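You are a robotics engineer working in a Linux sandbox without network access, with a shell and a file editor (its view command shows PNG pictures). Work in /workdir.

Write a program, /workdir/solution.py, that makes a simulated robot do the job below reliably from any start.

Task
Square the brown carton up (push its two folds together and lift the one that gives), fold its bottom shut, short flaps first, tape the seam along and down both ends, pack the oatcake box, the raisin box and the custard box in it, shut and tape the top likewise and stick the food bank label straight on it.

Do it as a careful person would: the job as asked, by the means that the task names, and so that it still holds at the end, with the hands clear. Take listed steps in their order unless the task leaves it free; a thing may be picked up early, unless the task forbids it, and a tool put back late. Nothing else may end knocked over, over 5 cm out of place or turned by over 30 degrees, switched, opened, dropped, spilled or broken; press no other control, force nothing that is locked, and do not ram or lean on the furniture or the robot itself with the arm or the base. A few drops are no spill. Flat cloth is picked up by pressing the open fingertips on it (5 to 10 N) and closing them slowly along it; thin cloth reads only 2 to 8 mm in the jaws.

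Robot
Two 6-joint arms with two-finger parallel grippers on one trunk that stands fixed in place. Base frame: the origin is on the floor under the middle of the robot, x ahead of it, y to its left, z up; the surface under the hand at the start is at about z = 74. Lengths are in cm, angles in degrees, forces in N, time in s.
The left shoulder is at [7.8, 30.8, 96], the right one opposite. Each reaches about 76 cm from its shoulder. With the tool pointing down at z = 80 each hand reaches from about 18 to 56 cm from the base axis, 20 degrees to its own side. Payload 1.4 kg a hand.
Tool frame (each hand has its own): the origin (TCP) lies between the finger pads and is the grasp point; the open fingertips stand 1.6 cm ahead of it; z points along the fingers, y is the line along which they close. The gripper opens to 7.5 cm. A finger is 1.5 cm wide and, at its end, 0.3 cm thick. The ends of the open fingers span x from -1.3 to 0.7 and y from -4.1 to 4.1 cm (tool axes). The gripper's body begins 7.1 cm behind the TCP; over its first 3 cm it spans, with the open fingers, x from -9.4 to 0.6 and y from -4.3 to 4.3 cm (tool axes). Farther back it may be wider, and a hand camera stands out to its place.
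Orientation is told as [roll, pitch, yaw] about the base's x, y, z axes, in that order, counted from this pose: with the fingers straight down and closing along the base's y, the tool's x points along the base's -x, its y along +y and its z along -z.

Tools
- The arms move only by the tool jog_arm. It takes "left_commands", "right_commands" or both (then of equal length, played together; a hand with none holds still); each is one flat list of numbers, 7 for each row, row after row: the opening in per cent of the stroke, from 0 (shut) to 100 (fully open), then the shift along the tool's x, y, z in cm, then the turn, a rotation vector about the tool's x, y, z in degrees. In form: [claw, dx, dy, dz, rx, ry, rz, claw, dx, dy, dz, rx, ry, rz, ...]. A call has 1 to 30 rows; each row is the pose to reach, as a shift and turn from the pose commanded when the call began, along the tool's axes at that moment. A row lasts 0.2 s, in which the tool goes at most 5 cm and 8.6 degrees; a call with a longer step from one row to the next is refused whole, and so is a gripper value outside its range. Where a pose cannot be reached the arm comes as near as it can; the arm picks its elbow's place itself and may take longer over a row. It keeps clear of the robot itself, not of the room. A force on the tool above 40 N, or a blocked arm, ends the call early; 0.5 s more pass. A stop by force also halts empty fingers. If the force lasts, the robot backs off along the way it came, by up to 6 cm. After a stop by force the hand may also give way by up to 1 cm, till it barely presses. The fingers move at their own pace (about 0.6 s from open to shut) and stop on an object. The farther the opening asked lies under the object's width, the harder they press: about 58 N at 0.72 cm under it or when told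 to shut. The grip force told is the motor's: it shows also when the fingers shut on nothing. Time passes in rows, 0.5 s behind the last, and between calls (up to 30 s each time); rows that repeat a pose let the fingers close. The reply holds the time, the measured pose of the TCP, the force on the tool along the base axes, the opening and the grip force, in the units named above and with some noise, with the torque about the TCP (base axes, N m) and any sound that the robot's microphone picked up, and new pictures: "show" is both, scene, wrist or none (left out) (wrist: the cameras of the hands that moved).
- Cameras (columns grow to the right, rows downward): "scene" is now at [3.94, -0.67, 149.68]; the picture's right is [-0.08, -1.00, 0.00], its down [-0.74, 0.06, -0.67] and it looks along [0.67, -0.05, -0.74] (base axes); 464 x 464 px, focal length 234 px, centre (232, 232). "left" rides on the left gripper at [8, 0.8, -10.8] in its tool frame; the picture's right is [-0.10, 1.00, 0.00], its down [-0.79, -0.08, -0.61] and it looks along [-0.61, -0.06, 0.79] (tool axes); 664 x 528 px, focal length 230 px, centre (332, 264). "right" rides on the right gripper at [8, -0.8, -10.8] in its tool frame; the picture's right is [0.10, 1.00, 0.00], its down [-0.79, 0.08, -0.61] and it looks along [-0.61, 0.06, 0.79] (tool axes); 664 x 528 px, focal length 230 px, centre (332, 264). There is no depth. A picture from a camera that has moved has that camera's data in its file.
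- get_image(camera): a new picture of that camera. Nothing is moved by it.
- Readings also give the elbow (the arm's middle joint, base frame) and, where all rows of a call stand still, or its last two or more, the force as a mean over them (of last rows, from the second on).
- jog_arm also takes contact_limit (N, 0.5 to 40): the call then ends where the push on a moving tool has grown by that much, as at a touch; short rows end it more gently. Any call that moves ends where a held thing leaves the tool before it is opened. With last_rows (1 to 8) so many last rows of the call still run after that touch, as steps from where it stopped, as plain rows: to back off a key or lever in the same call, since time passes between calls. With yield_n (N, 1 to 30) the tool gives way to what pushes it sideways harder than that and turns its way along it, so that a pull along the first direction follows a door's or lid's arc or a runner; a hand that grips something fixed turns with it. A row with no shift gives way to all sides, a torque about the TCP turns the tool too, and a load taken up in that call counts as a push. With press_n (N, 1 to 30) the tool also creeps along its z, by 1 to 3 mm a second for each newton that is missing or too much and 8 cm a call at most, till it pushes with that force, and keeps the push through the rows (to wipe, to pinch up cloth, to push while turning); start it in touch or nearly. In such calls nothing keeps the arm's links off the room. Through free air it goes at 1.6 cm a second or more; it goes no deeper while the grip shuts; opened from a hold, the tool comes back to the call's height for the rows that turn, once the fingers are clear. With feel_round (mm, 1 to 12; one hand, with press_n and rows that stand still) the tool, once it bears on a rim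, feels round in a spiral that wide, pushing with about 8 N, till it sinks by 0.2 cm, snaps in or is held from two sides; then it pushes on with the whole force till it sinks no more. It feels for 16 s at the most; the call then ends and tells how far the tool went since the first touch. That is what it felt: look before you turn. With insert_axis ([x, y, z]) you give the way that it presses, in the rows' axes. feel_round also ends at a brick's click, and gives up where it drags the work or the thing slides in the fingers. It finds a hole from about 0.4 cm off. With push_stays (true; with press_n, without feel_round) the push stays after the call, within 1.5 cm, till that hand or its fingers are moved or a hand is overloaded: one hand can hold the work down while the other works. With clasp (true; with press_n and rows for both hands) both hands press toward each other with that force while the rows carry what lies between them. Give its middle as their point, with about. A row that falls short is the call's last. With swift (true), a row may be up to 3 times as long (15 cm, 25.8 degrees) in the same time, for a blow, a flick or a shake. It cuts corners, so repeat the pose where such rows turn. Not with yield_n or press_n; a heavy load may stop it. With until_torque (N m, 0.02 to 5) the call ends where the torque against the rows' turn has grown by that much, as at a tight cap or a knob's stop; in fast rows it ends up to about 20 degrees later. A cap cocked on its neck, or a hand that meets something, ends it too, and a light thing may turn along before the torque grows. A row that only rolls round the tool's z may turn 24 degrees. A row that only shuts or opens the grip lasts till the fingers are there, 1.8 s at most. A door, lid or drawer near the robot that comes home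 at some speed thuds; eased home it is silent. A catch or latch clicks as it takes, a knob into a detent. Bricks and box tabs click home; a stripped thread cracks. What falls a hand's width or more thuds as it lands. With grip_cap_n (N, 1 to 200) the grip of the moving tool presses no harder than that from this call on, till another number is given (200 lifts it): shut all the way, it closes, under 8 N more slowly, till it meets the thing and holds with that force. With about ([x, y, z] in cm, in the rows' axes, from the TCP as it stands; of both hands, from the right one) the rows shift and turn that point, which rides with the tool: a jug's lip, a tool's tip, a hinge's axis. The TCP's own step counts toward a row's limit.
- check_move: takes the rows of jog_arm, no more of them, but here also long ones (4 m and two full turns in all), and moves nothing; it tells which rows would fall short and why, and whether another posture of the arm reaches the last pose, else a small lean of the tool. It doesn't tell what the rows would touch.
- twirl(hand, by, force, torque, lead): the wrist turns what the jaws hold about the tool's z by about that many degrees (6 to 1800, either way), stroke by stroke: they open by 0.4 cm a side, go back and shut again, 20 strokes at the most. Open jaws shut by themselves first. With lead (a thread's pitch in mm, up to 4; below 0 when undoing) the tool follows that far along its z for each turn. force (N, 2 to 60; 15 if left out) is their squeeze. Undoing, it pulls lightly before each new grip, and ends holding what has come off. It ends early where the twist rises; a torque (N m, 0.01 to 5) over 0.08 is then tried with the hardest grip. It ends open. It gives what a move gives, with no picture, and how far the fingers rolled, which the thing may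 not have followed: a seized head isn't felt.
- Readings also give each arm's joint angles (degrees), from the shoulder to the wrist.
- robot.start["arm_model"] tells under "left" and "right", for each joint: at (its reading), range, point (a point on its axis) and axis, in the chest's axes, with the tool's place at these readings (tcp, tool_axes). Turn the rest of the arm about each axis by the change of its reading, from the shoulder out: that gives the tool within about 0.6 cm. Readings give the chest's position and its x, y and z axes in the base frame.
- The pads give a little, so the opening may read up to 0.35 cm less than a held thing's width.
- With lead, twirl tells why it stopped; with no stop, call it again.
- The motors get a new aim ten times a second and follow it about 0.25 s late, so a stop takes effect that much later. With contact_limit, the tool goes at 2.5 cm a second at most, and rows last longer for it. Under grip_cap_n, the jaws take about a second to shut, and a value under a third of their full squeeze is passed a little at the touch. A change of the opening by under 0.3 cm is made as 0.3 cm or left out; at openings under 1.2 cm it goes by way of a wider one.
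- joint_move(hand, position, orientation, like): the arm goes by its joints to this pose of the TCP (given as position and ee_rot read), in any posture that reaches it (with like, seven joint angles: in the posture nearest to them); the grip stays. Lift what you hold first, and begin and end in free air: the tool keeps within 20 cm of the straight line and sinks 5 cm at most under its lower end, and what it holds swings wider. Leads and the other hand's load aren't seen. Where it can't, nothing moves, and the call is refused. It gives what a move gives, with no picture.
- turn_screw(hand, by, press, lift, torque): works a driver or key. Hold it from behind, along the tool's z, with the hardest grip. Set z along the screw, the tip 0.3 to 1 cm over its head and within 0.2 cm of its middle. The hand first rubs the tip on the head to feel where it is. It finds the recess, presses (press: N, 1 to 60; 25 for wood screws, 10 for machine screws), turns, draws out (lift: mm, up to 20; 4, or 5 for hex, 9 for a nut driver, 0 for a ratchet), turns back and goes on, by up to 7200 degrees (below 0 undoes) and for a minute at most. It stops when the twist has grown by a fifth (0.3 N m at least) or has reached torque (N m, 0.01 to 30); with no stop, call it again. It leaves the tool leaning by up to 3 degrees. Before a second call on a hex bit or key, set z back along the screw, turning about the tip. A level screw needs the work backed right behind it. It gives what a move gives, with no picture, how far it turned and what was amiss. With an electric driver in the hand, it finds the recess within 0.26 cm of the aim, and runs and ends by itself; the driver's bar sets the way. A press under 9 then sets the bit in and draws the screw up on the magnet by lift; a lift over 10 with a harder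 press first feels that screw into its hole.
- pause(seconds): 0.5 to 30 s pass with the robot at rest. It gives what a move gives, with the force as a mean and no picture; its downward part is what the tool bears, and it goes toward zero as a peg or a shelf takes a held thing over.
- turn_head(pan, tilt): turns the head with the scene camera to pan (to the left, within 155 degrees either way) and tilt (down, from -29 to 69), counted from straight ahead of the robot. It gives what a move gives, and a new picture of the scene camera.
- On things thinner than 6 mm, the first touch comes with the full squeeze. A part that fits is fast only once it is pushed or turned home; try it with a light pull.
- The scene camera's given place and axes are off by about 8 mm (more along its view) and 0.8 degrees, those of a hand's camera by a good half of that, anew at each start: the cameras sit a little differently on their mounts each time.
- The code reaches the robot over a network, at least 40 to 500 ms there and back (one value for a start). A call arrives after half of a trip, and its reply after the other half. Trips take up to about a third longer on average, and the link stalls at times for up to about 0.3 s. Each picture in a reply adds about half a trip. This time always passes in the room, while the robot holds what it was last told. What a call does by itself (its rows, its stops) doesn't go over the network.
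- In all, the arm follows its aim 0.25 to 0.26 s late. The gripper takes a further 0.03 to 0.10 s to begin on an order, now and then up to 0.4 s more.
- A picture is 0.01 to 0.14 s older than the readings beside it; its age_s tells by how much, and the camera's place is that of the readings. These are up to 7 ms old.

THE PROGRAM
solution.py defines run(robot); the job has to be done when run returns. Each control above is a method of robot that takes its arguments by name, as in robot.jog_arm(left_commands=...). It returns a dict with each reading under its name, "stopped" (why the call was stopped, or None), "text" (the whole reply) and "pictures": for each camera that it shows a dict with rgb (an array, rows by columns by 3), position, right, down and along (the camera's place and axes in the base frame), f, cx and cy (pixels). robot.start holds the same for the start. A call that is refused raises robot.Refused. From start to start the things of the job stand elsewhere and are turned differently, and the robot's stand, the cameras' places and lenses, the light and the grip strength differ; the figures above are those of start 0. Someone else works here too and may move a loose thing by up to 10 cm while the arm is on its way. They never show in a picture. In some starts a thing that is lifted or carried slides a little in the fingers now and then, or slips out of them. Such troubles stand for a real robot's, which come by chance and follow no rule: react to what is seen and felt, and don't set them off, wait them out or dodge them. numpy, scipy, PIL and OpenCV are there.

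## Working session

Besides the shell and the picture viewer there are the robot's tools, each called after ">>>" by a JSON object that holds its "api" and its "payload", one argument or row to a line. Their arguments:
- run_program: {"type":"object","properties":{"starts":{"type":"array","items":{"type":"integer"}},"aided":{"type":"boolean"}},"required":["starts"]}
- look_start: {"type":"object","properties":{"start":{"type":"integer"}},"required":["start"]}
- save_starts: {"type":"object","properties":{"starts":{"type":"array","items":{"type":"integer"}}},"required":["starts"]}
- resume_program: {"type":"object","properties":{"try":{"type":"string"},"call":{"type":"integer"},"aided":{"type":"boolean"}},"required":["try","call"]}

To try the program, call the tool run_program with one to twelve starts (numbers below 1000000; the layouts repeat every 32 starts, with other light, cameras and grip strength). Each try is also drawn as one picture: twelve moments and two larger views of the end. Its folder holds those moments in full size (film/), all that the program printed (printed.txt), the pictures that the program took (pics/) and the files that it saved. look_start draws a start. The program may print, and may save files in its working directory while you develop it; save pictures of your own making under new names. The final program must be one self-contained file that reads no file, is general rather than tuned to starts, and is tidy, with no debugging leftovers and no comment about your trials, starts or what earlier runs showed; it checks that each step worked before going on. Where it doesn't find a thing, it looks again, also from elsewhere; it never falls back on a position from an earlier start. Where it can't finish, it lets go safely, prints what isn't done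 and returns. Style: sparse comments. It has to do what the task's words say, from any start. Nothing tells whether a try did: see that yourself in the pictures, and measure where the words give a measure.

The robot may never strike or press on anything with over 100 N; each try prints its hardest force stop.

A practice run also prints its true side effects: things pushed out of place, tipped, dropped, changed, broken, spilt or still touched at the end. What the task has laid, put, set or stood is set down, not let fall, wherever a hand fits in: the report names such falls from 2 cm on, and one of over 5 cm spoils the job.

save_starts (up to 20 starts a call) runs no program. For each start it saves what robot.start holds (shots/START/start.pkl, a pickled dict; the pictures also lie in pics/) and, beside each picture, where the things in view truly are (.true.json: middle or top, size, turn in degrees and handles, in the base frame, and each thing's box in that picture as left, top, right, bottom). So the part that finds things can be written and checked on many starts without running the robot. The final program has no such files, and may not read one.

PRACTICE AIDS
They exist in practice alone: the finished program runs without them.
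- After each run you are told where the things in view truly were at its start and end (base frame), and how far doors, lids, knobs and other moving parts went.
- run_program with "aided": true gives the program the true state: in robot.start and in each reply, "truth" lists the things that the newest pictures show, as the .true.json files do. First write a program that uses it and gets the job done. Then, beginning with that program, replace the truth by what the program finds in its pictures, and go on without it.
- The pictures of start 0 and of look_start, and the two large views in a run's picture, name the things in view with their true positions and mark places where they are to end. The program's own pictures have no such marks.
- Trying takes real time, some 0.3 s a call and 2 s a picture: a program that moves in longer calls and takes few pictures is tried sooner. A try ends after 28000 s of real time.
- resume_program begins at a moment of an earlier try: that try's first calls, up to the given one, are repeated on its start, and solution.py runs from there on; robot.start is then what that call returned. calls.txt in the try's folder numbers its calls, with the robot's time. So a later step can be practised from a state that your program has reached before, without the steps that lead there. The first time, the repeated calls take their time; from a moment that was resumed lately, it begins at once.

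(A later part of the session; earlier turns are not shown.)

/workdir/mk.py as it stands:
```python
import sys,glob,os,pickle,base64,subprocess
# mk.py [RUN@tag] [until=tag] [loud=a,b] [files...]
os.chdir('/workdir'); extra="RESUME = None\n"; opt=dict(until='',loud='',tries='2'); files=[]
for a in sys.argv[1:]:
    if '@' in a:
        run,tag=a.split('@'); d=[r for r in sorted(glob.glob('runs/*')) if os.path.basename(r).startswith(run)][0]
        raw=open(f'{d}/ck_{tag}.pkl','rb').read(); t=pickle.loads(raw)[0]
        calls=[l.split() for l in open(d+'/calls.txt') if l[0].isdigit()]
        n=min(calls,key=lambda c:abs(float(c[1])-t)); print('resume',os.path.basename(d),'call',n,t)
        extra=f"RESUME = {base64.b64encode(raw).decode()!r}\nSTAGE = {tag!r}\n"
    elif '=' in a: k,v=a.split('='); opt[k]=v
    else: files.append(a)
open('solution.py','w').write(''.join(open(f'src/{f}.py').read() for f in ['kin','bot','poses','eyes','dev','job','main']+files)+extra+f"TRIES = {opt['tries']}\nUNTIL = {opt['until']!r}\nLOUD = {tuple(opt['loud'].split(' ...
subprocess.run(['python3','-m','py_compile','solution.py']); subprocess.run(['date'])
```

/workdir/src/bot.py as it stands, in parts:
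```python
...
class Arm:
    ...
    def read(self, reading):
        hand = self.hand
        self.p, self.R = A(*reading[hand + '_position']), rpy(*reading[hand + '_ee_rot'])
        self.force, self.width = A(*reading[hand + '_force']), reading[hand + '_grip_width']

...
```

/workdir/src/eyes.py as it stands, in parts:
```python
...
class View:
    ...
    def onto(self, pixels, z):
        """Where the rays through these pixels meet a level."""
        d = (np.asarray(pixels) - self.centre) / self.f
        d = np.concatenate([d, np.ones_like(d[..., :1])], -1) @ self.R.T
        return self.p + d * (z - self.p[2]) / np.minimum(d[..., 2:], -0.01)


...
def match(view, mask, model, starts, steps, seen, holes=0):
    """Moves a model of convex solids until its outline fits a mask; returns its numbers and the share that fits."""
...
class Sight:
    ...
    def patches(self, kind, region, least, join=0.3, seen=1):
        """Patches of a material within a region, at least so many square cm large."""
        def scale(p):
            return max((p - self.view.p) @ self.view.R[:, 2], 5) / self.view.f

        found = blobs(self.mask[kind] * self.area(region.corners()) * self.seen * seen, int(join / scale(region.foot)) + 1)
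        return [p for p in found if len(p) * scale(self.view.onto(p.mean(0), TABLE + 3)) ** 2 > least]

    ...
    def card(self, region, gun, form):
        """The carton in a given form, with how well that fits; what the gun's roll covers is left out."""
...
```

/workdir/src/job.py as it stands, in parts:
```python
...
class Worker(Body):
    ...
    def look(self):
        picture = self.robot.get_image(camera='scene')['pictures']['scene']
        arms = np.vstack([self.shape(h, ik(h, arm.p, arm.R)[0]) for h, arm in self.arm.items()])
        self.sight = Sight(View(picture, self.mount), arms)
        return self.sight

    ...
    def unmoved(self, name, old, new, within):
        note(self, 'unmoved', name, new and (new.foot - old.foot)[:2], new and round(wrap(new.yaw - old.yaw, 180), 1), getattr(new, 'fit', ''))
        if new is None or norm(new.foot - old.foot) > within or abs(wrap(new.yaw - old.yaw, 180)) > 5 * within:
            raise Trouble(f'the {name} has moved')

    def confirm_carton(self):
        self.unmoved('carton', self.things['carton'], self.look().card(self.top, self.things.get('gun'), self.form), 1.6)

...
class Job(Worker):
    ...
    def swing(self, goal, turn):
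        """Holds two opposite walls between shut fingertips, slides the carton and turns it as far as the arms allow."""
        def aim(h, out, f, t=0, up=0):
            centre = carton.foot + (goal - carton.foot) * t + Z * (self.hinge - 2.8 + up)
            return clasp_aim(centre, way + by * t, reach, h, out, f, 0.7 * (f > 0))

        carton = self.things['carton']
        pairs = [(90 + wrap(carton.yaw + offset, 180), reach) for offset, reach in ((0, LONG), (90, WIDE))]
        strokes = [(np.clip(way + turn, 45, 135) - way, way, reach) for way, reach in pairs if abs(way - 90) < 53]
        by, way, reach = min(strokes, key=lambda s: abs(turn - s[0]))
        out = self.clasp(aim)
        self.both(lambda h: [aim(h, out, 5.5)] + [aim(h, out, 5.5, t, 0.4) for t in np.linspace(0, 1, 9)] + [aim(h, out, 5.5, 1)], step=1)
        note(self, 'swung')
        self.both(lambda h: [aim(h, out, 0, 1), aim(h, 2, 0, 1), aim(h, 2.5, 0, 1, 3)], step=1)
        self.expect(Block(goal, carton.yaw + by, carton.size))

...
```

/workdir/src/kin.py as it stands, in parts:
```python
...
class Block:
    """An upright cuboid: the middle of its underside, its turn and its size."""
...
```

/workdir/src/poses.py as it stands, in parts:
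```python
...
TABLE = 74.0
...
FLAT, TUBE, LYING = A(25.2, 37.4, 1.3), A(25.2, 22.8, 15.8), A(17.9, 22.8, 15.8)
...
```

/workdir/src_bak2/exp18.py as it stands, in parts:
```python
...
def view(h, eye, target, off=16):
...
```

```bash
cd /workdir && cat src/eyes.py
```

```text
# ---------------------------------------------------------------- vision

PLATE_EDGES = 16.35, -8.2, 44.1, 85
KERNEL = np.ones((5, 5), np.uint8)


class View:
    """A picture with its camera."""

    def __init__(self, picture, mount=(0, 0, 0, 0, 0, 0)):
        self.rgb = np.asarray(picture['rgb'], np.float32)
        R = Rot.from_matrix(np.column_stack([picture[k] for k in ('right', 'down', 'along')])).as_matrix()
        self.R, self.p = R @ rotv(mount[3:]), A(*picture['position']) + R @ A(*mount[:3])
        self.f, self.centre = picture['f'], A(picture['cx'], picture['cy']) - 0.5

    def pixels(self, points):
        q = (np.asarray(points) - self.p) @ self.R
        return self.centre + self.f * q[..., :2] / np.maximum(q[..., 2:], 0.5)

    def onto(self, pixels, z):
        """Where the rays through these pixels meet a level."""
        d = (np.asarray(pixels) - self.centre) / self.f
        d = np.concatenate([d, np.ones_like(d[..., :1])], -1) @ self.R.T
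        return self.p + d * (z - self.p[2]) / np.minimum(d[..., 2:], -0.01)


def sample(image, pixels):
    grid = np.float32(pixels).reshape(len(pixels), -1, 2)
    return cv2.remap(image, grid, None, cv2.INTER_LINEAR, borderMode=cv2.BORDER_REPLICATE).reshape(pixels.shape[:-1] + image.shape[2:])


def grid(xs, ys, z):
    return np.stack(np.meshgrid(xs, ys, [z], indexing='ij'), -1)[:, :, 0]


def find_mount(picture):
    """How the scene camera sits off its given pose, from the edges of the robot's own dark base plate."""
    front, back, side, level = PLATE_EDGES
    edges = [(A(front, y, level), X) for y in np.arange(-38, 39, 1.5)]
    edges += [(A(back, s * y, level), -X) for y in np.arange(14, 39, 1.0) for s in (1, -1)]
    edges += [(A(x, s * side, level), Y * s) for x in np.r_[-6.5:0:0.4, 13.8:15.3:0.3] for s in (1, -1)]
    points, outward = np.array(edges).transpose(1, 0, 2)
    mount, t = np.zeros(6), np.linspace(-1, 1, 81)
    for reach in (3.5, 1.6, 1.2):
        view = View(picture, mount)
        pixels = view.pixels(points[:, None] + outward[:, None] * t[:, None] * reach)
        grey = sample(view.rgb.mean(2), pixels)
        dark, light = np.median(grey[:, :15], 1), np.percentile(grey[:, -25:], 60, 1)
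        k = (grey > (dark + light)[:, None] / 2).argmax(1)
        good = (light > dark * 1.5) & (dark < np.median(dark) * 1.4) & (k > 5)
        found = pixels[np.arange(len(k)), k][good]

        def misfit(m):
            off = ((View(picture, m).onto(found, level) - points[good]) * outward[good]).sum(1)
            return np.r_[off / (1 + np.abs(off) * 4) ** 0.5 / 0.6, m / A(0.5, 0.5, 1.2, 0.6, 0.6, 0.6)]

        mount = least_squares(misfit, mount).x
    return mount


def balance(view):
    """The picture divided by the table's own shade, which may drift across it."""
    h, w = view.rgb.shape[:2]
    pixels = view.pixels(grid(np.arange(22, 78, 1.5), np.arange(-70, 46, 1.5), TABLE)).reshape(-1, 2)
    pixels = pixels[((pixels > 0) & (pixels < (w - 1, h - 1))).all(1)]
    if len(pixels) < 50:
        raise Trouble('the table is out of view')
    colour = np.log(sample(cv2.blur(view.rgb, (3, 3)), pixels) + 1)
    low, high = pixels.min(0), pixels.max(0)

    def terms(p):
        u, v = np.moveaxis((np.clip(p, low, high) - low) / (high - low) - 0.5, -1, 0)
        return np.stack([u * 0 + 1, u, v, u * u, u * v, v * v], -1)

    white = np.median(colour[colour[:, 2] >= np.percentile(colour[:, 2], 60)], 0)
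    colour -= white
    k, M = np.zeros((6, 3)), terms(pixels)
    for limit in (0.2, 0.12, 0.07, 0.05):
        off = colour - M @ k
        good = (np.abs(off.mean(1)) < limit * 1.5) & (np.ptp(off, axis=1) < limit * 0.7)
        k = np.linalg.solve(M[good].T @ M[good] + np.diag([0.1, 0.3, 0.3, 0.6, 0.6, 0.6]), M[good].T @ colour[good])
    return view.rgb / np.float32(np.exp(white + terms(np.stack(np.meshgrid(np.arange(w), np.arange(h)), -1)) @ k))


def ramp(v, low, high):
    return np.clip((v - low) / (high - low), 0, 1)


def colours(shade):
    """How much each pixel looks like each of the job's materials, from 0 to 1."""
    r, g, b = np.moveaxis(shade, -1, 0)
    total = r + g + b + 0.25
    red, yellow = (r - g) / total, (g - b) / total
    warm = ramp(red + yellow, 0.02, 0.115) * ramp(yellow - 0.25 * red, -0.01, 0.015)
    raisin = ramp(yellow - red, 0.04, 0.1) * ramp(yellow, 0.04, 0.09)
    return {'oatcake box': ramp(-red - yellow, 0.03, 0.11) * ramp(-yellow, 0.01, 0.04),
            'raisin box': raisin,
            'custard box': ramp(red, 0.02, 0.07) * ramp(-yellow - 0.1 * red, -0.005, 0.012),
            'red': ramp(red - yellow, 0.07, 0.16) * ramp(yellow + 0.12 * red, -0.005, 0.012),
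            'card': warm * (1 - raisin),
            'tape': ramp(red + yellow, 0.165, 0.235) * ramp(yellow, 0.05, 0.08) * (1 - raisin),
            'dark': ramp(total, 3, 1.4) * ramp(red + yellow, 0.04, 0.02),
            'table': ramp(total, 2.5, 2.9) * ramp(np.abs(red) + np.abs(yellow), 0.04, 0.025) * ramp(red, -0.02, -0.008)}


def blobs(mask, join=1):
    """The pixels of each patch in a mask, largest first."""
    solid = np.uint8(mask > 0.5)
    count, labels = cv2.connectedComponents(cv2.dilate(solid, np.ones((join, join), np.uint8)))
    return sorted((np.argwhere((labels == i) & (solid > 0))[:, ::-1] for i in range(1, count)), key=len, reverse=True)


def paint(shape, outlines, zoom=1, holes=0):
    """Fills the hulls of some sets of pixels; the last ones may be holes."""
    canvas = np.zeros(shape[:2], np.uint8)
    for i, pixels in enumerate(outlines):
        points = np.int32(np.clip((np.asarray(pixels) + 0.5) * zoom - 0.5, -9e3, 9e3) * 16)
        cv2.fillConvexPoly(canvas, cv2.convexHull(points), int(i < len(outlines) - holes), shift=4)
    return canvas


def match(view, mask, model, starts, steps, seen, holes=0):
    """Moves a model of convex solids until its outline fits a mask; returns its numbers and the share that fits."""
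    pixels = np.vstack([view.pixels(solid) for start in starts for solid in model(*start)])
    margin = max(np.ptp(pixels, axis=0).max() * 0.3, 8)
    low = np.int32(np.clip(pixels.min(0) - margin, 0, A(*mask.shape[::-1]) - 2))
    high = np.int32(np.maximum(pixels.max(0) + margin, low + 2))
    window = np.s_[low[1]:high[1], low[0]:high[0]]
    zoom = int(np.clip(380 / (high - low).max(), 1, 6))
    gain = (2 * mask[window] - 1) * seen[window]
    gain = cv2.resize(cv2.GaussianBlur(np.float32(gain), (0, 0), 0.9), None, fx=zoom, fy=zoom)

    def cover(numbers):
        return paint(gain.shape, [view.pixels(solid) - low for solid in model(*numbers)], zoom, holes)

    def score(numbers):
        canvas = cover(numbers)
        return cv2.mean(gain, canvas)[0] * cv2.countNonZero(canvas)

    def climb(numbers, sizes):
        best = score(numbers)
        for size in sizes:
            for _ in range(12):
                moves = [numbers + s * size * step for step in np.diag(steps) for s in (1, -1)]
                moves += [(a + b) - numbers for a, b in combinations(sorted(moves, key=score)[-3:], 2)]
                top, move = max(((score(m), m) for m in moves), key=lambda m: m[0])
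                if top <= best:
                    break
                best, numbers = top, move
        return best, numbers

    rough = sorted((A(*start) for start in starts), key=score)[-3:]
    numbers = climb(max((climb(start, (1, 0.5)) for start in rough), key=lambda m: m[0])[1], (0.25, 0.12, 0.06))[1]
    inside, patch = cover(numbers) > 0, gain > 0
    return numbers, (inside & patch).sum() / max((inside & (gain < 0) | patch).sum(), 1)


def filled(mask, pixels):
    """A patch with its print and its holes filled in."""
    hull = paint(mask.shape, [pixels])
    return np.maximum(mask * cv2.dilate(hull, np.ones((3, 3), np.uint8)), cv2.erode(hull, np.ones((3, 3), np.uint8)))


def cuboid(size):
    return lambda x, y, yaw: [Block((x, y, TABLE), yaw, size - A(0.5, 0.5, 0)).corners()]


def drum(gun, radius, levels):
    return [gun.at(HUB[0] + radius * cos(a), HUB[1] + radius * sin(a), z) for a in range(0, 360, 30) for z in levels]


def red_parts(x, y, yaw):
    gun = Gun((x, y, TABLE), yaw)
    return [drum(gun, 3.7, [5.6]), Block(gun.at(0.4, 0, 1.6), yaw, (12.4, 2.1, 2.6)).corners()]


def feeder_parts(x, y, yaw):
    """The feeder's body, and the white part of the label on it."""
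    label = Block((x, y, TABLE), yaw, LABEL)
    return [Block(label.at(2.6), yaw, FEEDER).corners(), Block(label.at(-1.1, 0, 7.5), yaw, (9.2, 7.6, 0)).corners()]


def tube_parts(x, y, yaw, angle):
    tube = Block((x, y, TABLE), yaw, TUBE)
    return [[tube.at(u, v - up * cos(angle), up * sin(angle) + 0.4 * (up > 0)) for u in (-12.3, 12.3) for v in (-11.1, 11.1) for up in (0, 15.2)]]


class Form:
    """A state of the carton: its size, and a model of its outline with the numbers to try."""

    def __init__(self, size, model=None, turns=range(-90, 90, 15), more=((),)):
        self.size, self.model, self.starts = size, model or cuboid(size), [(yaw, *m) for yaw in turns for m in more]


def standing(hinge, short, long):
    def parts(x, y, yaw):
        body = Block((x, y, TABLE), yaw, (2 * WIDE - 0.1, 2 * LONG - 0.1, hinge + 0.2))
        flaps = [[body.at(s * (WIDE - r * sin(long)), v, hinge + r * cos(long)) for v in (-11, 11) for r in (0, FLAP)] for s in (1, -1)]
        flaps += [[body.at(u, s * (LONG - r * sin(short)), hinge + r * cos(short)) for u in (-7.5, 7.5) for r in (0, 7)] for s in (1, -1)]
        return [body.corners(), *flaps]

    return Form(A(2 * WIDE + 0.4, 2 * LONG + 0.4, hinge + max(FLAP * cos(long), 0.3)), parts)


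FLAT_FORM, LYING_FORM = Form(FLAT, cuboid(FLAT - (0.1, 0.4, 0.3))), Form(LYING, turns=range(-45, 46, 15))
TUBE_FORM = Form(TUBE, tube_parts, range(-30, 31, 15), [(a,) for a in (30, 60, 90)])


def unfolded(carton, form):
    """The outline that a flat or opened carton has when flat, and how far its wall stands up."""
    return (carton, 0) if form is FLAT_FORM else (Block(carton.at(0, -7.6), carton.yaw, FLAT), carton.angle)


class Sight:
    """What one picture shows of the job's things; the finders give None for what they can't make out."""

    def __init__(self, view, arms=()):
        self.view, self.shade = view, balance(view)
        self.mask = colours(self.shade)
        self.seen = np.ones(view.rgb.shape[:2], np.uint8)
        for *centre, radius in arms:
            depth = (A(*centre) - view.p) @ view.R[:, 2]
            if depth > radius:
                cv2.circle(self.seen, tuple(map(int, view.pixels(A(*centre)))), int(view.f * (radius + 0.7) / depth + 1), 0, -1)

    def area(self, points):
        return paint(self.seen.shape, [self.view.pixels(points)])

    def share(self, kind, points):
        return sample(self.mask[kind], self.view.pixels(np.array(points)))

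    def patches(self, kind, region, least, join=0.3, seen=1):
        """Patches of a material within a region, at least so many square cm large."""
        def scale(p):
            return max((p - self.view.p) @ self.view.R[:, 2], 5) / self.view.f

        found = blobs(self.mask[kind] * self.area(region.corners()) * self.seen * seen, int(join / scale(region.foot)) + 1)
        return [p for p in found if len(p) * scale(self.view.onto(p.mean(0), TABLE + 3)) ** 2 > least]

    def table(self):
        """The table's front and left edge."""
        xs, ys = np.arange(45, 15, -0.25), np.arange(38, 75, 0.25)
        front = cv2.blur(self.share('table', grid(xs, np.arange(-55, 44, 0.25), TABLE)), (48, 3))
        edge = xs[np.argmin(front.max(1) > 0.8)] + 0.6
        side = self.share('table', grid(np.arange(edge + 3, edge + 45), ys, TABLE))
        return edge, ys[np.argmin(side.mean(0) > 0.35)] - 0.3

    def box(self, name, region):
        for pixels in self.patches(name, region, 10, 2)[:2]:
            x, y, _ = self.view.onto(pixels.mean(0), TABLE + 2.5)
            starts = [(x, y, yaw) for yaw in range(0, 180, 15)]
            (x, y, yaw), fit = match(self.view, filled(self.mask[name], pixels), cuboid(BOXES[name]), starts, (0.6, 0.6, 8), self.seen)
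            if fit > 0.7:
                return Block((x, y, TABLE), wrap(yaw, 180), BOXES[name])
        return None

    def gun(self, region):
        patches = self.patches('red', region, 5)[:3]
        places = [self.view.onto(p.mean(0), TABLE + 4.5) for p in patches]
        starts = [(*a[:2], heading(b - a) - 12) for a, b in permutations(places, 2)]
        starts += [(*(a - rotv(Z * yaw) @ X * 6)[:2], yaw) for a in places for yaw in range(-180, 180, 20)]
        if starts:
            mask = self.mask['red'] * cv2.dilate(paint(self.seen.shape, patches), KERNEL)
            (x, y, yaw), fit = match(self.view, mask, red_parts, starts, (1, 1, 5), self.seen)
            if fit > 0.65:
                return Gun((x, y, TABLE), wrap(yaw))
        return None

    def label(self, region):
        """The label on its feeder."""
        seen = self.seen * (self.mask['card'] < 0.5)
        for pixels in self.patches('dark', region, 50, 0.8)[:3]:
            x, y, _ = self.view.onto(pixels.mean(0), TABLE + 4)
            starts = [(x - 2, y, a) for a in range(-60, 61, 15)]
            mask = self.mask['dark'] * cv2.dilate(paint(seen.shape, [pixels]), KERNEL)
            (x, y, yaw), fit = match(self.view, mask, feeder_parts, starts, (1, 1, 8), seen, 1)
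            white = self.area(feeder_parts(x, y, yaw)[1])
            if fit > 0.6 and cv2.mean(seen, white)[0] > 0.7 and cv2.mean(mask, white * seen)[0] < 0.4:
                return Block((x, y, TABLE), yaw, LABEL)
        return None

    def card(self, region, gun, form):
        """The carton in a given form, with how well that fits; what the gun's roll covers is left out."""
        seen = self.seen * (1 - self.area(drum(gun, 6.2, (0, 5.8)))) if gun else self.seen
        patches = self.patches('card', region, 60, 0.3, seen)
        if not patches:
            return None
        x, y, _ = self.view.onto(patches[0].mean(0), TABLE + form.size[2] / 2)
        near = self.area(Block((x, y, TABLE), 0, (46, 54, form.size[2])).corners())
        mask = cv2.morphologyEx(self.mask['card'] * near, cv2.MORPH_CLOSE, KERNEL)
        starts = [(x + u, y + v, *start) for start in form.starts for u, v in ((-2, 0), (1, 0), (0, 4), (0, -4))]
        numbers = match(self.view, mask, form.model, starts, (1.5, 1.5, 6, 6)[:len(starts[0])], seen)[0]
        outline = paint(seen.shape, [self.view.pixels(part) for part in form.model(*numbers)])
        patch = np.zeros_like(seen)
        patch[tuple(patches[0].T[::-1])] = 1
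        agreed = outline * np.maximum(cv2.dilate(np.uint8(mask > 0.5), KERNEL[:3, :3]), cv2.erode(outline, KERNEL, iterations=2))
        carton = Block((*numbers[:2], TABLE), wrap(numbers[2], 180), form.size)
        carton.angle, carton.fit = numbers[-1], (agreed * seen).sum() / max((np.maximum(patch, outline) * seen).sum(), 1)
        return carton

    def taped(self, carton, height, side):
        """The share of one half of the seam that has tape on both its sides."""
        strip = self.share('tape', [[carton.at(x, side * y, height) for x in (-0.8, 0.8)] for y in np.arange(0.3, 10.6, 0.5)])
        return (strip.min(1) > 0.4).mean()

    def tape_down(self, carton, hinge):
        """How far the tape reaches down the right end wall, seen from the level of its top."""
        wall = self.share('tape', [[carton.at(x, -LONG, hinge + z) for x in np.arange(-6, 6, 0.2)] for z in np.arange(-9.6, 4, 0.2)])
        return (wall.sum(1) * 0.2 > 3).sum() * 0.2 - 0.5

    def roller(self, guess):
        """The middle of the roller, from the strip of tape that runs over it."""
        xs, ys = np.arange(-6, 6, 0.15), np.arange(4.5, -4.5, -0.15)
        strip = self.share('tape', grid(xs, ys, 1.4) + guess)
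        wide = strip.sum(0) * 0.15 > 2.5
        k = np.argmax(wide)
        run = strip[:, k + 3:k + 9].mean(1) if wide.any() and 0 < k < len(ys) - 9 else xs * 0
        if not 3.2 < run.sum() * 0.15 < 6.5:
            return None
        return guess + A(xs @ run / run.sum(), ys[k] - 1.5, 0)
```

```bash
cd /workdir && python3 mk.py until=upright loud=carton,unmoved,taped,roller,bent tries=1
```

```text
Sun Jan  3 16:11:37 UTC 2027
```

>>> {"api": "run_program", "payload": {
  "starts": [27],
  "aided": true
}}

```text
start 27: the program ran to its end; ended at 131 s after 71 calls; force stops 0; side effects: none; picture: runs/070_start27/film.png
truly, at the start (base frame, cm): brown carton middle [43.8, -4.0, 74.2], turned -91.0 degrees; oatcake box middle [36.5, 20.0, 76.0], turned -87.0 degrees; brown carton inside top [39.3, -3.9, 81.8], turned -91.0 degrees; raisin box middle [46.7, 25.9, 75.8], turned 72.0 degrees; custard box middle [58.1, 17.8, 76.1], turned 4.0 degrees; food bank label middle [69.0, 10.0, 81.5], turned -90.0 degrees; brown carton front bottom flap middle [34.9, -3.8, 74.2], turned to 0.0 degrees (shut 90.0, open 0.0); brown carton left bottom flap middle [35.3, -0.3, 74.8], turned to 0.0 degrees (shut 90.0, open 0.0); brown carton back bottom flap middle [34.7, -18.8, 75.1], turned to 0.0 degrees (shut 90.0, open 0.0); brown carton left wall middle [43.8, -0.4, 74.8], turned to 2.0 degrees (shut 90.0, open 0.0); brown carton back wall middle [43.6, -18.9, 75.1], turned to 178.0 degrees (shut 90.0, open 0.0); brown carton front top flap middle [52.6, -4.1, 74.2], turned to 0.0 degrees (shut 90.0, open 0.0); brown carton left top flap middle [52.3, -0.5, 74.8], turned to 0.0 degrees (shut 90.0, open 0.0); brown carton back top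 flap middle [52.5, -19.1, 75.1], turned to 0.0 degrees (shut 90.0, open 0.0); red tape gun middle [53.4, -39.6, 76.9], turned 10.0 degrees
truly, at the end (base frame, cm): brown carton middle [44.4, -4.1, 74.2], turned -92.0 degrees; oatcake box middle [41.6, 50.9, 76.0], turned -89.0 degrees; brown carton inside top [40.0, -4.0, 81.9], turned -92.0 degrees; raisin box middle [32.9, 53.2, 75.8], turned 91.0 degrees; custard box middle [32.8, 39.3, 76.1], turned 91.0 degrees; food bank label middle [69.0, 10.0, 81.5], turned -90.0 degrees; brown carton right bottom flap middle [35.3, -22.3, 74.4], turned to -0.1 degrees (shut 90.0, open 0.0); brown carton back bottom flap middle [35.0, -18.8, 75.1], turned to 0.5 degrees (shut 90.0, open 0.0)
truly, parts that move: brown carton front bottom flap turns from 90 (shut) to 0 (open) degrees: 0 at the start, -0.1 to 0 on the way, -0 at the end; brown carton left bottom flap turns from 90 (shut) to 0 (open) degrees: 0 at the start, 0 to 0.3 on the way, 0.3 at the end; brown carton back bottom flap turns from 90 (shut) to 0 (open) degrees: 0 at the start, 0 to 0.5 on the way, 0.5 at the end; brown carton left wall turns from 90 (shut) to 0 (open) degrees: 2 at the start, 2 to 2 on the way, 2 at the end; brown carton back wall turns from 90 (shut) to 0 (open) degrees: 178 at the start, 178 to 178 on the way, 178 at the end; brown carton front top flap turns from 90 (shut) to 0 (open) degrees: 0 at the start, 0 to 0 on the way, 0 at the end; brown carton left top flap turns from 90 (shut) to 0 (open) degrees: 0 at the start, 0 to 0 on the way, 0 at the end; brown carton back top flap turns from 90 (shut) to 0 (open) degrees: 0 at the start, 0 to 0 on the way, 0 at the end
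[carton t4] [43.7 -11.4] 0.40 h1.3 a0 fit0.99 
[carton t4] [43.7 -11.4] 0.40 h1.3 a0 fit0.99 
[unmoved t11] rai[46.7, 25.9, 75.8] y72 t0 [-0.4 0. ] -1.50 Le[0. -0. -0.] lw=2
[carton t26] [43.7 -11.5] 0.40 h1.3 a0 fit0.99 
[unmoved t32] oat[36.5, 20.0, 76.0] y-87 t0 [0.3 -0.6] 1.00 Le[-0. 0. 0.] lw=2
[carton t49] [43.9 -11.5] -0.40 h1.3 a-0 fit0.99 
[unmoved t56] cus[58.1, 17.8, 76.1] y4 t0 [0.3 -0.1] 1.00 Le[-0.1 -0. -0.3] lw=2
[carton t72] [43.7 -11.5] 0.40 h1.3 a0 fit0.99 
[carton t72] [43.7 -11.4] 0.40 h1.3 a0 fit0.99 
[carton t72] [43.6 -3.8] 0.00 h15.8 a3 fit0.99 
[unmoved t81] carton [-0.  0.1] -1.50 0.99 Le[0.2 -0.6 0.3] Re[-0.  0.2 0. ] lw=2
[carton t95] [44.7 -3.9] -3.00 h15.8 a3 fit0.99 Le[-0.5 0.2 -0.4] Re[0.3 -0.  0.6] lw=2
[bent t107] 132 Le[-0.5 0.2 -0.4] Re[-0.1 1.2 -0.2] lw=2
[carton t118] [44.7 -3.9] -3.00 h15.8 a3 fit0.98 Le[-0.5 0.2 -0.4] Re[-0. -0. -0.3] lw=2
[carton t131] [44.4 -4. ] -2.20 h15.8 a3 fit0.99 
square_up: the carton is not square
TROUBLE square the carton is not square 130.7
```

```bash
cd /workdir && tail -15 runs/070_start27/full.txt; ls runs/070_start27/pics | tail -8; cat v.py; ls runs/070_start27/film
```

```text
== clear 72.5
[survey t72] gun[44.9 -43. ]10 fee[70.7 10.1]0 rai[32.7 53. ]-90 oat[41.8 51.1]-90 cus[32.7 39.4]-87 
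[carton t72] [43.7 -11.4] 0.40 h1.3 a0 fit0.99 
== room 72.5
[survey t72] gun[44.9 -43. ]10 fee[70.7 10.1]0 rai[32.7 53. ]-89 oat[41.8 51.1]89 cus[32.7 39.4]-87 
[carton t72] [43.6 -3.8] 0.00 h15.8 a3 fit0.99 
[unmoved t81] carton [-0.  0.1] -1.50 0.99 Le[0.2 -0.6 0.3] Re[-0.  0.2 0. ] lw=2
[pin t93] 0.24 Le[-0.4 0. -0.2] Re[0.3 0. 0.6] lw=2
[carton t95] [44.7 -3.9] -3.00 h15.8 a3 fit0.99 Le[-0.5 0.2 -0.4] Re[0.3 -0.  0.6] lw=2
[bent t107] 132 Le[-0.5 0.2 -0.4] Re[-0.1 1.2 -0.2] lw=2
[carton t118] [44.7 -3.9] -3.00 h15.8 a3 fit0.98 Le[-0.5 0.2 -0.4] Re[-0. -0. -0.3] lw=2
[survey t131] gun[45.4 -43.1]11 fee[70.6 10.1]0 rai[32.7 53. ]-88 oat[41.7 51.1]-90 cus[32.7 39.3]-87 
[carton t131] [44.4 -4. ] -2.20 h15.8 a3 fit0.99 
square_up: the carton is not square
TROUBLE square the carton is not square 130.7
061_scene.json
061_scene.png
073_scene.json
073_scene.png
081_scene.json
081_scene.png
087_scene.json
087_scene.png
import sys,glob,os; sys.path.insert(0,'/workdir/tmp')
from PIL import Image, ImageDraw
# usage: v.py run cols pic[:x0,y0,x1,y1[:scale]] ...   (run = number or 'L')
runs=sorted(glob.glob('/workdir/runs/*'))
ims=[]
def rd(a): return runs[-1] if a=='L' else [r for r in runs if os.path.basename(r).startswith(a)][0]
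d=rd(sys.argv[1]); cols=int(sys.argv[2])
for a in sys.argv[3:]:
    p=a.split(':')
    for f in sorted(glob.glob(f'{d}/pics/{p[0]}*.png') or glob.glob(f'{d}/{p[0]}*.png')):
        im=Image.open(f).convert('RGB')
        if len(p)>1 and p[1]: im=im.crop(tuple(map(int,p[1].split(','))))
        if len(p)>2: k=float(p[2]); im=im.resize((int(im.width*k),int(im.height*k)),Image.LANCZOS)
        ImageDraw.Draw(im).text((3,3),os.path.basename(f)[:-4],fill=(255,255,0)); ims.append(im)
w=max(i.width for i in ims);h=max(i.height for i in ims)
M=Image.new('RGB',(w*min(cols,len(ims)),h*((len(ims)+cols-1)//cols)))
for k,im in enumerate(ims): M.paste(im,((k%cols)*w,(k//cols)*h))
M.save('/workdir/tmp/m.png'); print(M.size)
00_0s.png
01_5s.png
02_10s.png
03_26s.png
04_42s.png
05_54s.png
06_68s.png
07_74s.png
08_88s.png
09_102s.png
10_119s.png
11_131s.png
```

View /workdir/runs/070_start27/film.png

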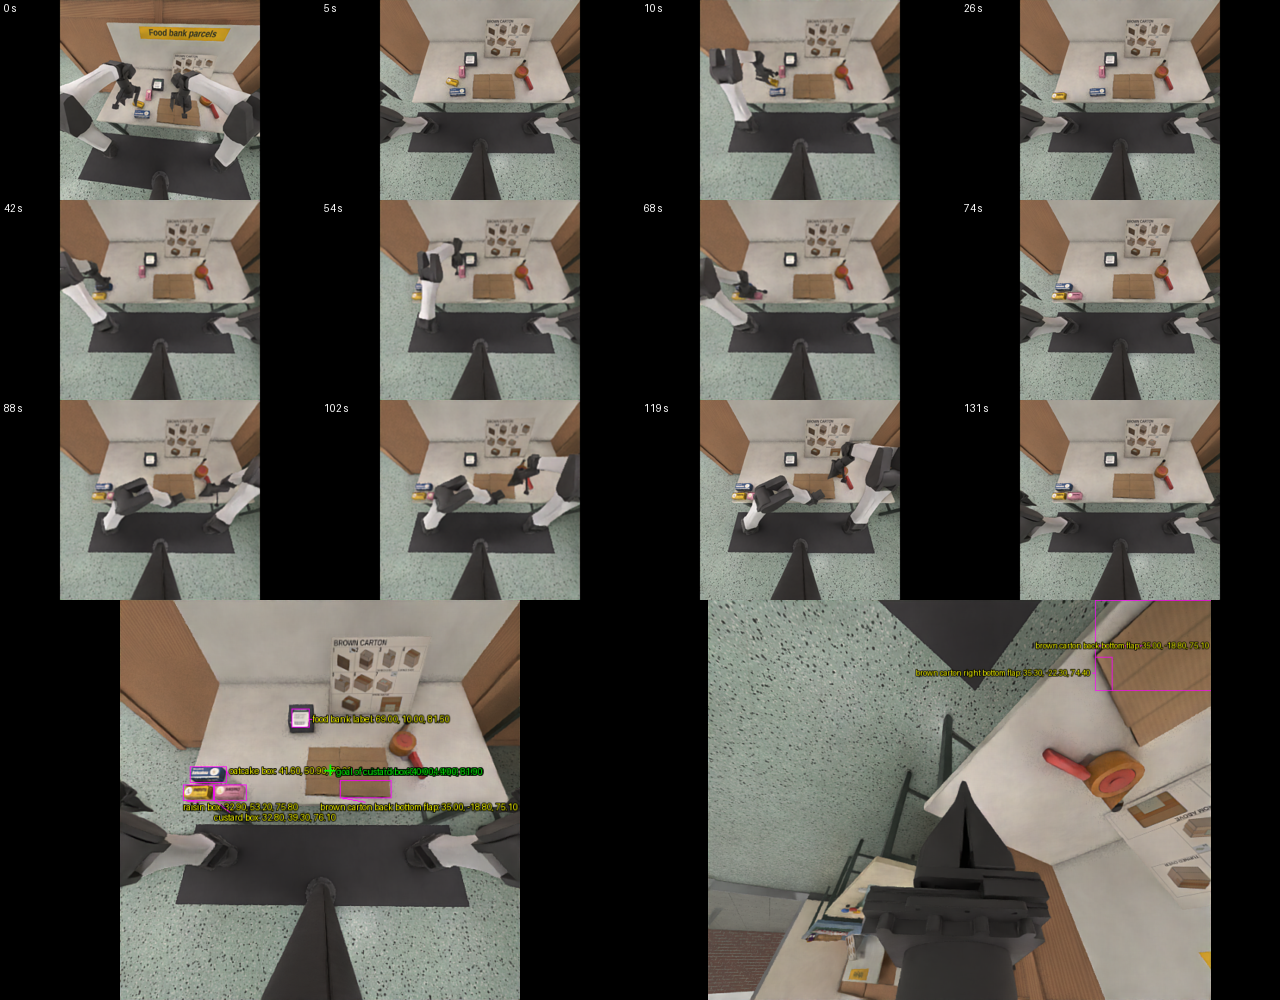

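```bash
cd /workdir && python3 v.py L 2 073_scene:180,130,400,280:3 081_scene:180,130,400,280:3 film/09:250,180,560,390:2.1 film/08:250,180,560,390:2.1; grep -n "def square" -A42 src_bak2/job.py | head -90; grep -n "def raise_aim" -A12 src_bak2/poses.py; grep -E "lay|pin|raise|bent|flat" runs/067*/full.txt | head -20
```

```text
(1320, 900)
222:    def square(self):
223-        floor = self.pin(self.things['carton'])
224-        self.see.look()
225-        flat = self.see.flat()
226-        self.go(right=[raise_aim(flat, floor + 0.3, 0, out) for out in (2, -1)], step=0.6)
227-        self.go(right=[raise_aim(flat, floor, a, 0, 6) for a in (0, 3, 10, 20, 30, 45, 60)], step=1.2)
228-        bend = 136
229-        for _ in range(3):
230-            self.go(right=[raise_aim(flat, floor, a, 0, 4) for a in np.linspace(75, bend, 6)], step=1.2)
231-            note(self, 'bent')
232-            self.wait(8)
233-            self.go(right=[raise_aim(flat, floor, a, 1) for a in (bend - 10, 112, 100)] + [raise_aim(flat, floor, 88, 5)], step=1.5)
234-            self.see.look()
235-            tube, angle = self.see.tube(Block(flat.at(0, 7.6), flat.yaw, TUBE))
236-            note(self, 'rest', angle)
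237-            if angle > 85:
238-                break
239-            bend = min(bend + (90 - angle) * 1.4, 152)
240-        self.things['carton'] = tube
241-        self.go(self.left.aim.but(f=(0, 0, 0)))
242-        self.go(self.left.aim.but(flat.W @ A(-2.5, 1, 2)), self.right.aim.but((0, -3, 3)), step=1)
243-        self.go(self.left.aim.but(flat.W @ A(0, 5, 5)))
244-
245-    def stand_up(self, lying, hinge):
246-        """Takes the lying carton by its upper near flap and stands it on the spot."""
247-        def aim(angle, *more, **changes):
248-            return upend_aim(lying, self.spot, angle, *more, **changes)
249-
250-        self.travel(right=aim(0, 50, -3, grip=100).but((0, -3, 2)))
251-        self.go(right=[aim(0, 45, -2.5, 0, 100), aim(0, up=0, grip=100)], step=2)
252-        self.go(right=[aim(0, up=0, grip=45), aim(10, grip=32), aim(20, grip=20)], step=1.5)
253-        self.go(right=aim(20), hold=4, grip_cap_n=20)
254-        note(self, 'pinched', self.right.width)
255-        self.go(right=[aim(a) for a in range(27, 91, 9)], step=2, turn=3)
256-        note(self, 'stood')
257-        self.go(right=[aim(90, up=-0.2), aim(90, up=-0.2, grip=50)], step=1, hold=2)
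258-        self.go(right=[aim(90, 70, -2.5, grip=70), aim(90, 55, -3.5, grip=70).but((-2, -5, 0))], step=1.5)
259-        self.hinge, self.things['carton'] = hinge, carton_at(*self.spot.foot[:2], 0, hinge + FLAP)
260-        self.find_carton(0)
261-
262-    def upend(self):
263-        self.survey()
264-        self.things['carton'] = self.see.tube(self.things['carton'])[0]
59:def raise_aim(flat, floor, angle, out=0, f=0):
60-    """The right fingertip on the fold that gives, with its wall raised to an angle."""
61-    up, r = np.interp(angle, [0, 20, 60, 90], [0, 0.8, 1.6, 0]), np.interp(angle, [60, 90], [15, 13.4])
62-    inward = A(0, sin(angle), cos(angle))
63-    p = A(np.interp(angle, [45, 100], [-10, 1.5]), -3.75 - r * cos(angle), floor + r * sin(angle))
64-    p -= inward * (0.35 + out) if angle > 60 else Y * out
65-    forward = np.interp(flat.at(-10, -18.7)[0], [30, 38], [0, 22])
66-    R = rotv(X * np.interp(angle, [0, 30, 80, 140], [48, 45, 25, 20])) @ lean(0, np.interp(angle, [30, 100], [forward, 2]))
67-    return Aim(flat.at(*p), flat.W @ R, TIP + A(0, 0.35 * up, -up), flat.W @ (Y if angle < 90 else inward) * f, 0)
68-
69-
70-def upend_aim(lying, spot, angle, pitch=None, depth=2.5, up=0.5, grip=0):
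71-    """The right jaws round the upper near flap, with the carton tipped over its far edge by an angle."""
```

View /workdir/tmp/m.png

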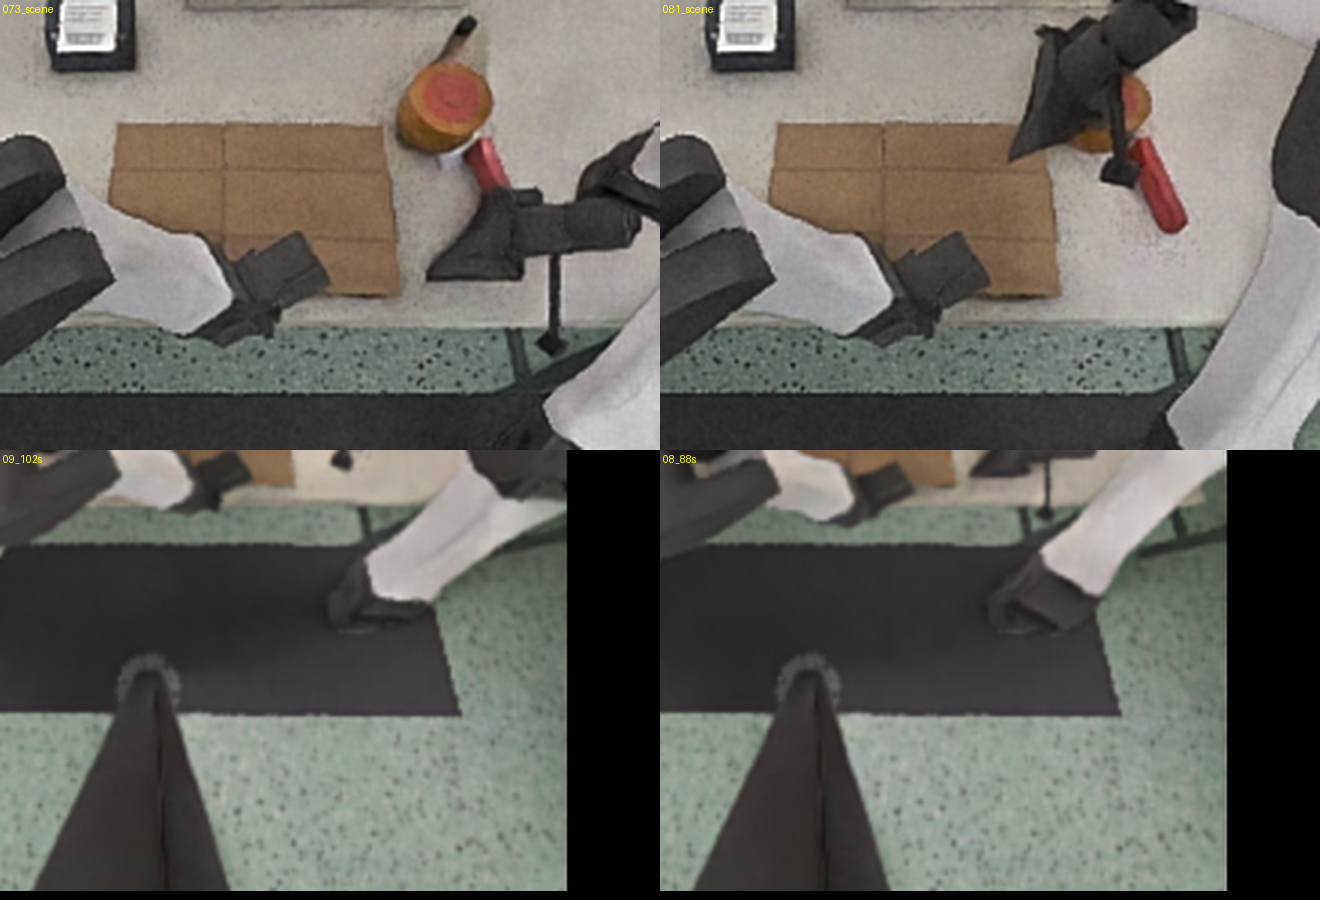

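```bash
cd /workdir && python3 - <<'E'
s=open('src/eyes.py').read()
s=s.replace("""    tube = Block((x, y, TABLE), yaw, TUBE)
    return [[tube""","""    tube, angle = Block((x, y, TABLE), yaw, TUBE), max(angle, 15)
    return [[tube""")
open('src/eyes.py','w').write(s)
E
python3 mk.py 070@room until=upright loud=carton,unmoved,taped,roller,bent tries=1
```

```text
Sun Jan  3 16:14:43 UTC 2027
resume 070_start27 call ['45', '72.5', 's', 'jog_arm'] 72.5
```

>>> {"api": "resume_program", "payload": {
  "try": "070_start27",
  "call": 45,
  "aided": true
}}

```text
start 27: the program ran to its end; ended at 213 s after 68 calls; force stops 0; side effects: none; picture: runs/071_start27/film.png
truly, at the start (base frame, cm): brown carton middle [43.8, -4.0, 74.2], turned -91.0 degrees; oatcake box middle [36.5, 20.0, 76.0], turned -87.0 degrees; brown carton inside top [39.3, -3.9, 81.8], turned -91.0 degrees; raisin box middle [46.7, 25.9, 75.8], turned 72.0 degrees; custard box middle [58.1, 17.8, 76.1], turned 4.0 degrees; food bank label middle [69.0, 10.0, 81.5], turned -90.0 degrees; brown carton front bottom flap middle [34.9, -3.8, 74.2], turned to 0.0 degrees (shut 90.0, open 0.0); brown carton left bottom flap middle [35.3, -0.3, 74.8], turned to 0.0 degrees (shut 90.0, open 0.0); brown carton back bottom flap middle [34.7, -18.8, 75.1], turned to 0.0 degrees (shut 90.0, open 0.0); brown carton left wall middle [43.8, -0.4, 74.8], turned to 2.0 degrees (shut 90.0, open 0.0); brown carton back wall middle [43.6, -18.9, 75.1], turned to 178.0 degrees (shut 90.0, open 0.0); brown carton front top flap middle [52.6, -4.1, 74.2], turned to 0.0 degrees (shut 90.0, open 0.0); brown carton left top flap middle [52.3, -0.5, 74.8], turned to 0.0 degrees (shut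 90.0, open 0.0); brown carton back top flap middle [52.5, -19.1, 75.1], turned to 0.0 degrees (shut 90.0, open 0.0); red tape gun middle [53.4, -39.6, 76.9], turned 10.0 degrees
truly, at the end (base frame, cm): brown carton middle [31.4, 0.1, 86.6], turned -92.0 degrees; oatcake box middle [41.6, 50.9, 76.0], turned -89.0 degrees; brown carton inside top [39.0, -0.2, 91.1], turned -92.0 degrees; raisin box middle [32.9, 53.2, 75.8], turned 91.0 degrees; custard box middle [32.8, 39.3, 76.1], turned 91.0 degrees; food bank label middle [69.0, 10.0, 81.5], turned -90.0 degrees; brown carton front bottom flap middle [31.4, 0.1, 95.5], turned to 0.3 degrees (shut 90.0, open 0.0); brown carton back bottom flap middle [46.7, -0.5, 95.5], turned to 1.0 degrees (shut 90.0, open 0.0); brown carton right bottom flap middle [38.7, -7.6, 91.4], turned to 88.7 degrees (shut 90.0, open 0.0); brown carton back wall middle [46.7, -0.5, 86.6], turned to 90.0 degrees (shut 90.0, open 0.0); brown carton left bottom flap middle [39.4, 7.1, 91.2], turned to 91.2 degrees (shut 90.0, open 0.0); brown carton left wall middle [39.5, 10.9, 86.6], turned to 90.0 degrees (shut 90.0, open 0.0); brown carton front top flap middle [31.5, 0.1, 77.8], turned to 1.3 degrees (shut 90.0, open 0.0); brown carton back top flap middle [46.7, -0.5, 77.8], turned to 0.5 degrees (shut 90.0, open 0.0); brown carton left top flap middle [39.5, 10.9, 78.2], turned to 0.0 degrees (shut 90.0, open 0.0); label feeder middle [71.6, 10.0, 77.7], turned -90.0 degrees
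truly, parts that move: brown carton front bottom flap turns from 90 (shut) to 0 (open) degrees: 0 at the start, -2.2 to 0.3 on the way, 0.3 at the end; brown carton left bottom flap turns from 90 (shut) to 0 (open) degrees: 0 at the start, 0 to 155 on the way, 91.2 at the end; brown carton back bottom flap turns from 90 (shut) to 0 (open) degrees: 0 at the start, -10.4 to 4.6 on the way, 1 at the end; brown carton left wall turns from 90 (shut) to 0 (open) degrees: 2 at the start, 2 to 134.7 on the way, 90 at the end; brown carton back wall turns from 90 (shut) to 0 (open) degrees: 178 at the start, 45.3 to 178 on the way, 90 at the end; brown carton front top flap turns from 90 (shut) to 0 (open) degrees: 0 at the start, 0 to 5.4 on the way, 1.3 at the end; brown carton left top flap turns from 90 (shut) to 0 (open) degrees: 0 at the start, 0 to 0 on the way, 0 at the end; brown carton back top flap turns from 90 (shut) to 0 (open) degrees: 0 at the start, 0 to 0.8 on the way, 0.5 at the end
[carton t72] [43.7 -11.5] 0.40 h1.3 a0 fit0.99 
[unmoved t78] carton [0.2 -0.1] -0.70 0.99 Le[0. -0.4 0.2] Re[-0.1 0.2 0. ] lw=2
[carton t88] [44.9 -8.7] -0.70 h1.3 a-1 fit0.99 
[unmoved t93] carton [-0. -0.1] 0.00 0.98 Le[-0.1 0.1 0. ] Re[-0.1 0.  0. ] lw=2
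[carton t105] [45.6 -9. ] -1.90 h1.3 a-2 fit0.98 Le[-0.5 0. -0.5] Re[0.1 0.1 0.4] lw=2
[bent t117] 132 Le[-0.4 0. -0.5] Re[-0. 1. 0.] lw=135
[carton t129] [46.5 -1.4] -2.60 h15.8 a92 fit0.99 Le[-0.4 0. -0.5] Re[-0.1 0. -0.4] lw=91
[carton t141] [46.3 -1. ] -3.00 h15.8 a90 fit0.99 
[carton t141] [46.3 -1. ] -3.00 h15.8 a90 fit0.99 
[unmoved t148] carton [0.3 1.2] 0.70 0.99 Re[-0.  0.  0.1] lw=91
[carton t170] [39.2 -0.2] -2.20 h25.2 a-2 fit1.00 lw=90
[carton t170] [39.1 -0.1] -1.50 h25.2 a-2 fit1.00 lw=90
[unmoved t176] carton [0. -0.] -0.40 1.00 Le[-0. -0. 0.] Re[0. 0. 0.1] lw=90
[carton t201] [39.2 -0. ] -2.20 h25.2 a-2 fit1.00 lw=90
[carton t201] [39.2 -0. ] -2.20 h25.2 a-2 fit1.00 lw=90
[unmoved t208] carton [4.1 0.2] -68.30 0.85 Le[0. 0. 0.1] Re[0. 0.3 0.8] lbf=91 lw=90 rbf=89
fold_long: the carton has moved
TROUBLE long1 the carton has moved 212.8
```

```bash
cd /workdir && ls runs/071_start27/pics | tail -4; python3 v.py L 2 $(ls runs/071_start27/pics | grep png | tail -2 | sed 's/.png/:110,100,360,330:2.6/')
```

```text
132_scene.json
132_scene.png
134_scene.json
134_scene.png
(1300, 598)
```

View /workdir/tmp/m.png

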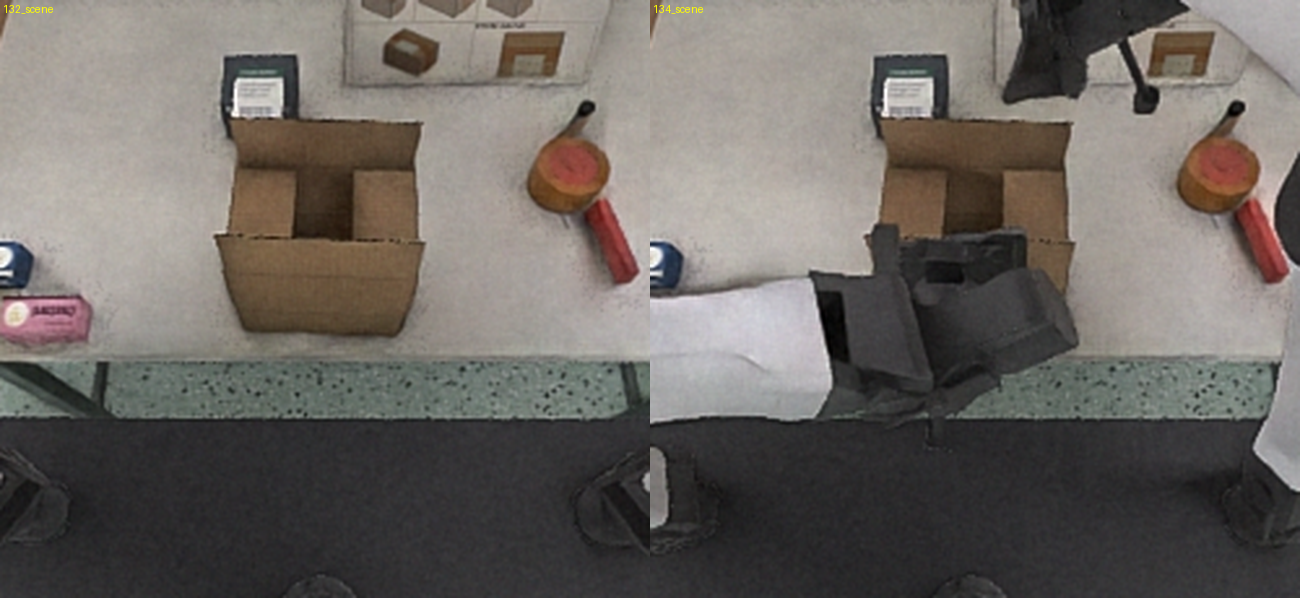

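```bash
cd /workdir && python3 - <<'E'
s=open('src/eyes.py').read()
s=s.replace("def card(self, region, gun, form):","def card(self, region, gun, form, guess=None):")
s=s.replace("""        numbers = match(self.view, mask, form.model,""","""        if guess:
            starts = [(*guess.foot[:2], guess.yaw, *start[1:]) for start in form.starts[-1:]]
        numbers = match(self.view, mask, form.model,""")
s=s.replace("""        x, y, _ = self.view.onto(patches[0].mean(0), TABLE + form.size[2] / 2)
""","""        x, y, _ = guess.foot if guess else self.view.onto(patches[0].mean(0), TABLE + form.size[2] / 2)
""")
open('src/eyes.py','w').write(s)
s=open('src/job.py').read()
s=s.replace("""        self.unmoved('carton', self.things['carton'], self.look().card(self.top, self.things.get('gun'), self.form), 1.6)""","""        carton = self.things['carton']
        self.unmoved('carton', carton, self.look().card(self.top, self.things.get('gun'), self.form, carton), 1.6)""")
open('src/job.py','w').write(s)
E
python3 mk.py 071@short1 until=upright loud=carton,unmoved,taped,roller,bent tries=1
```

```text
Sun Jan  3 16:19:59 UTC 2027
resume 071_start27 call ['107', '201.2', 's', 'jog_arm'] 201.2
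```

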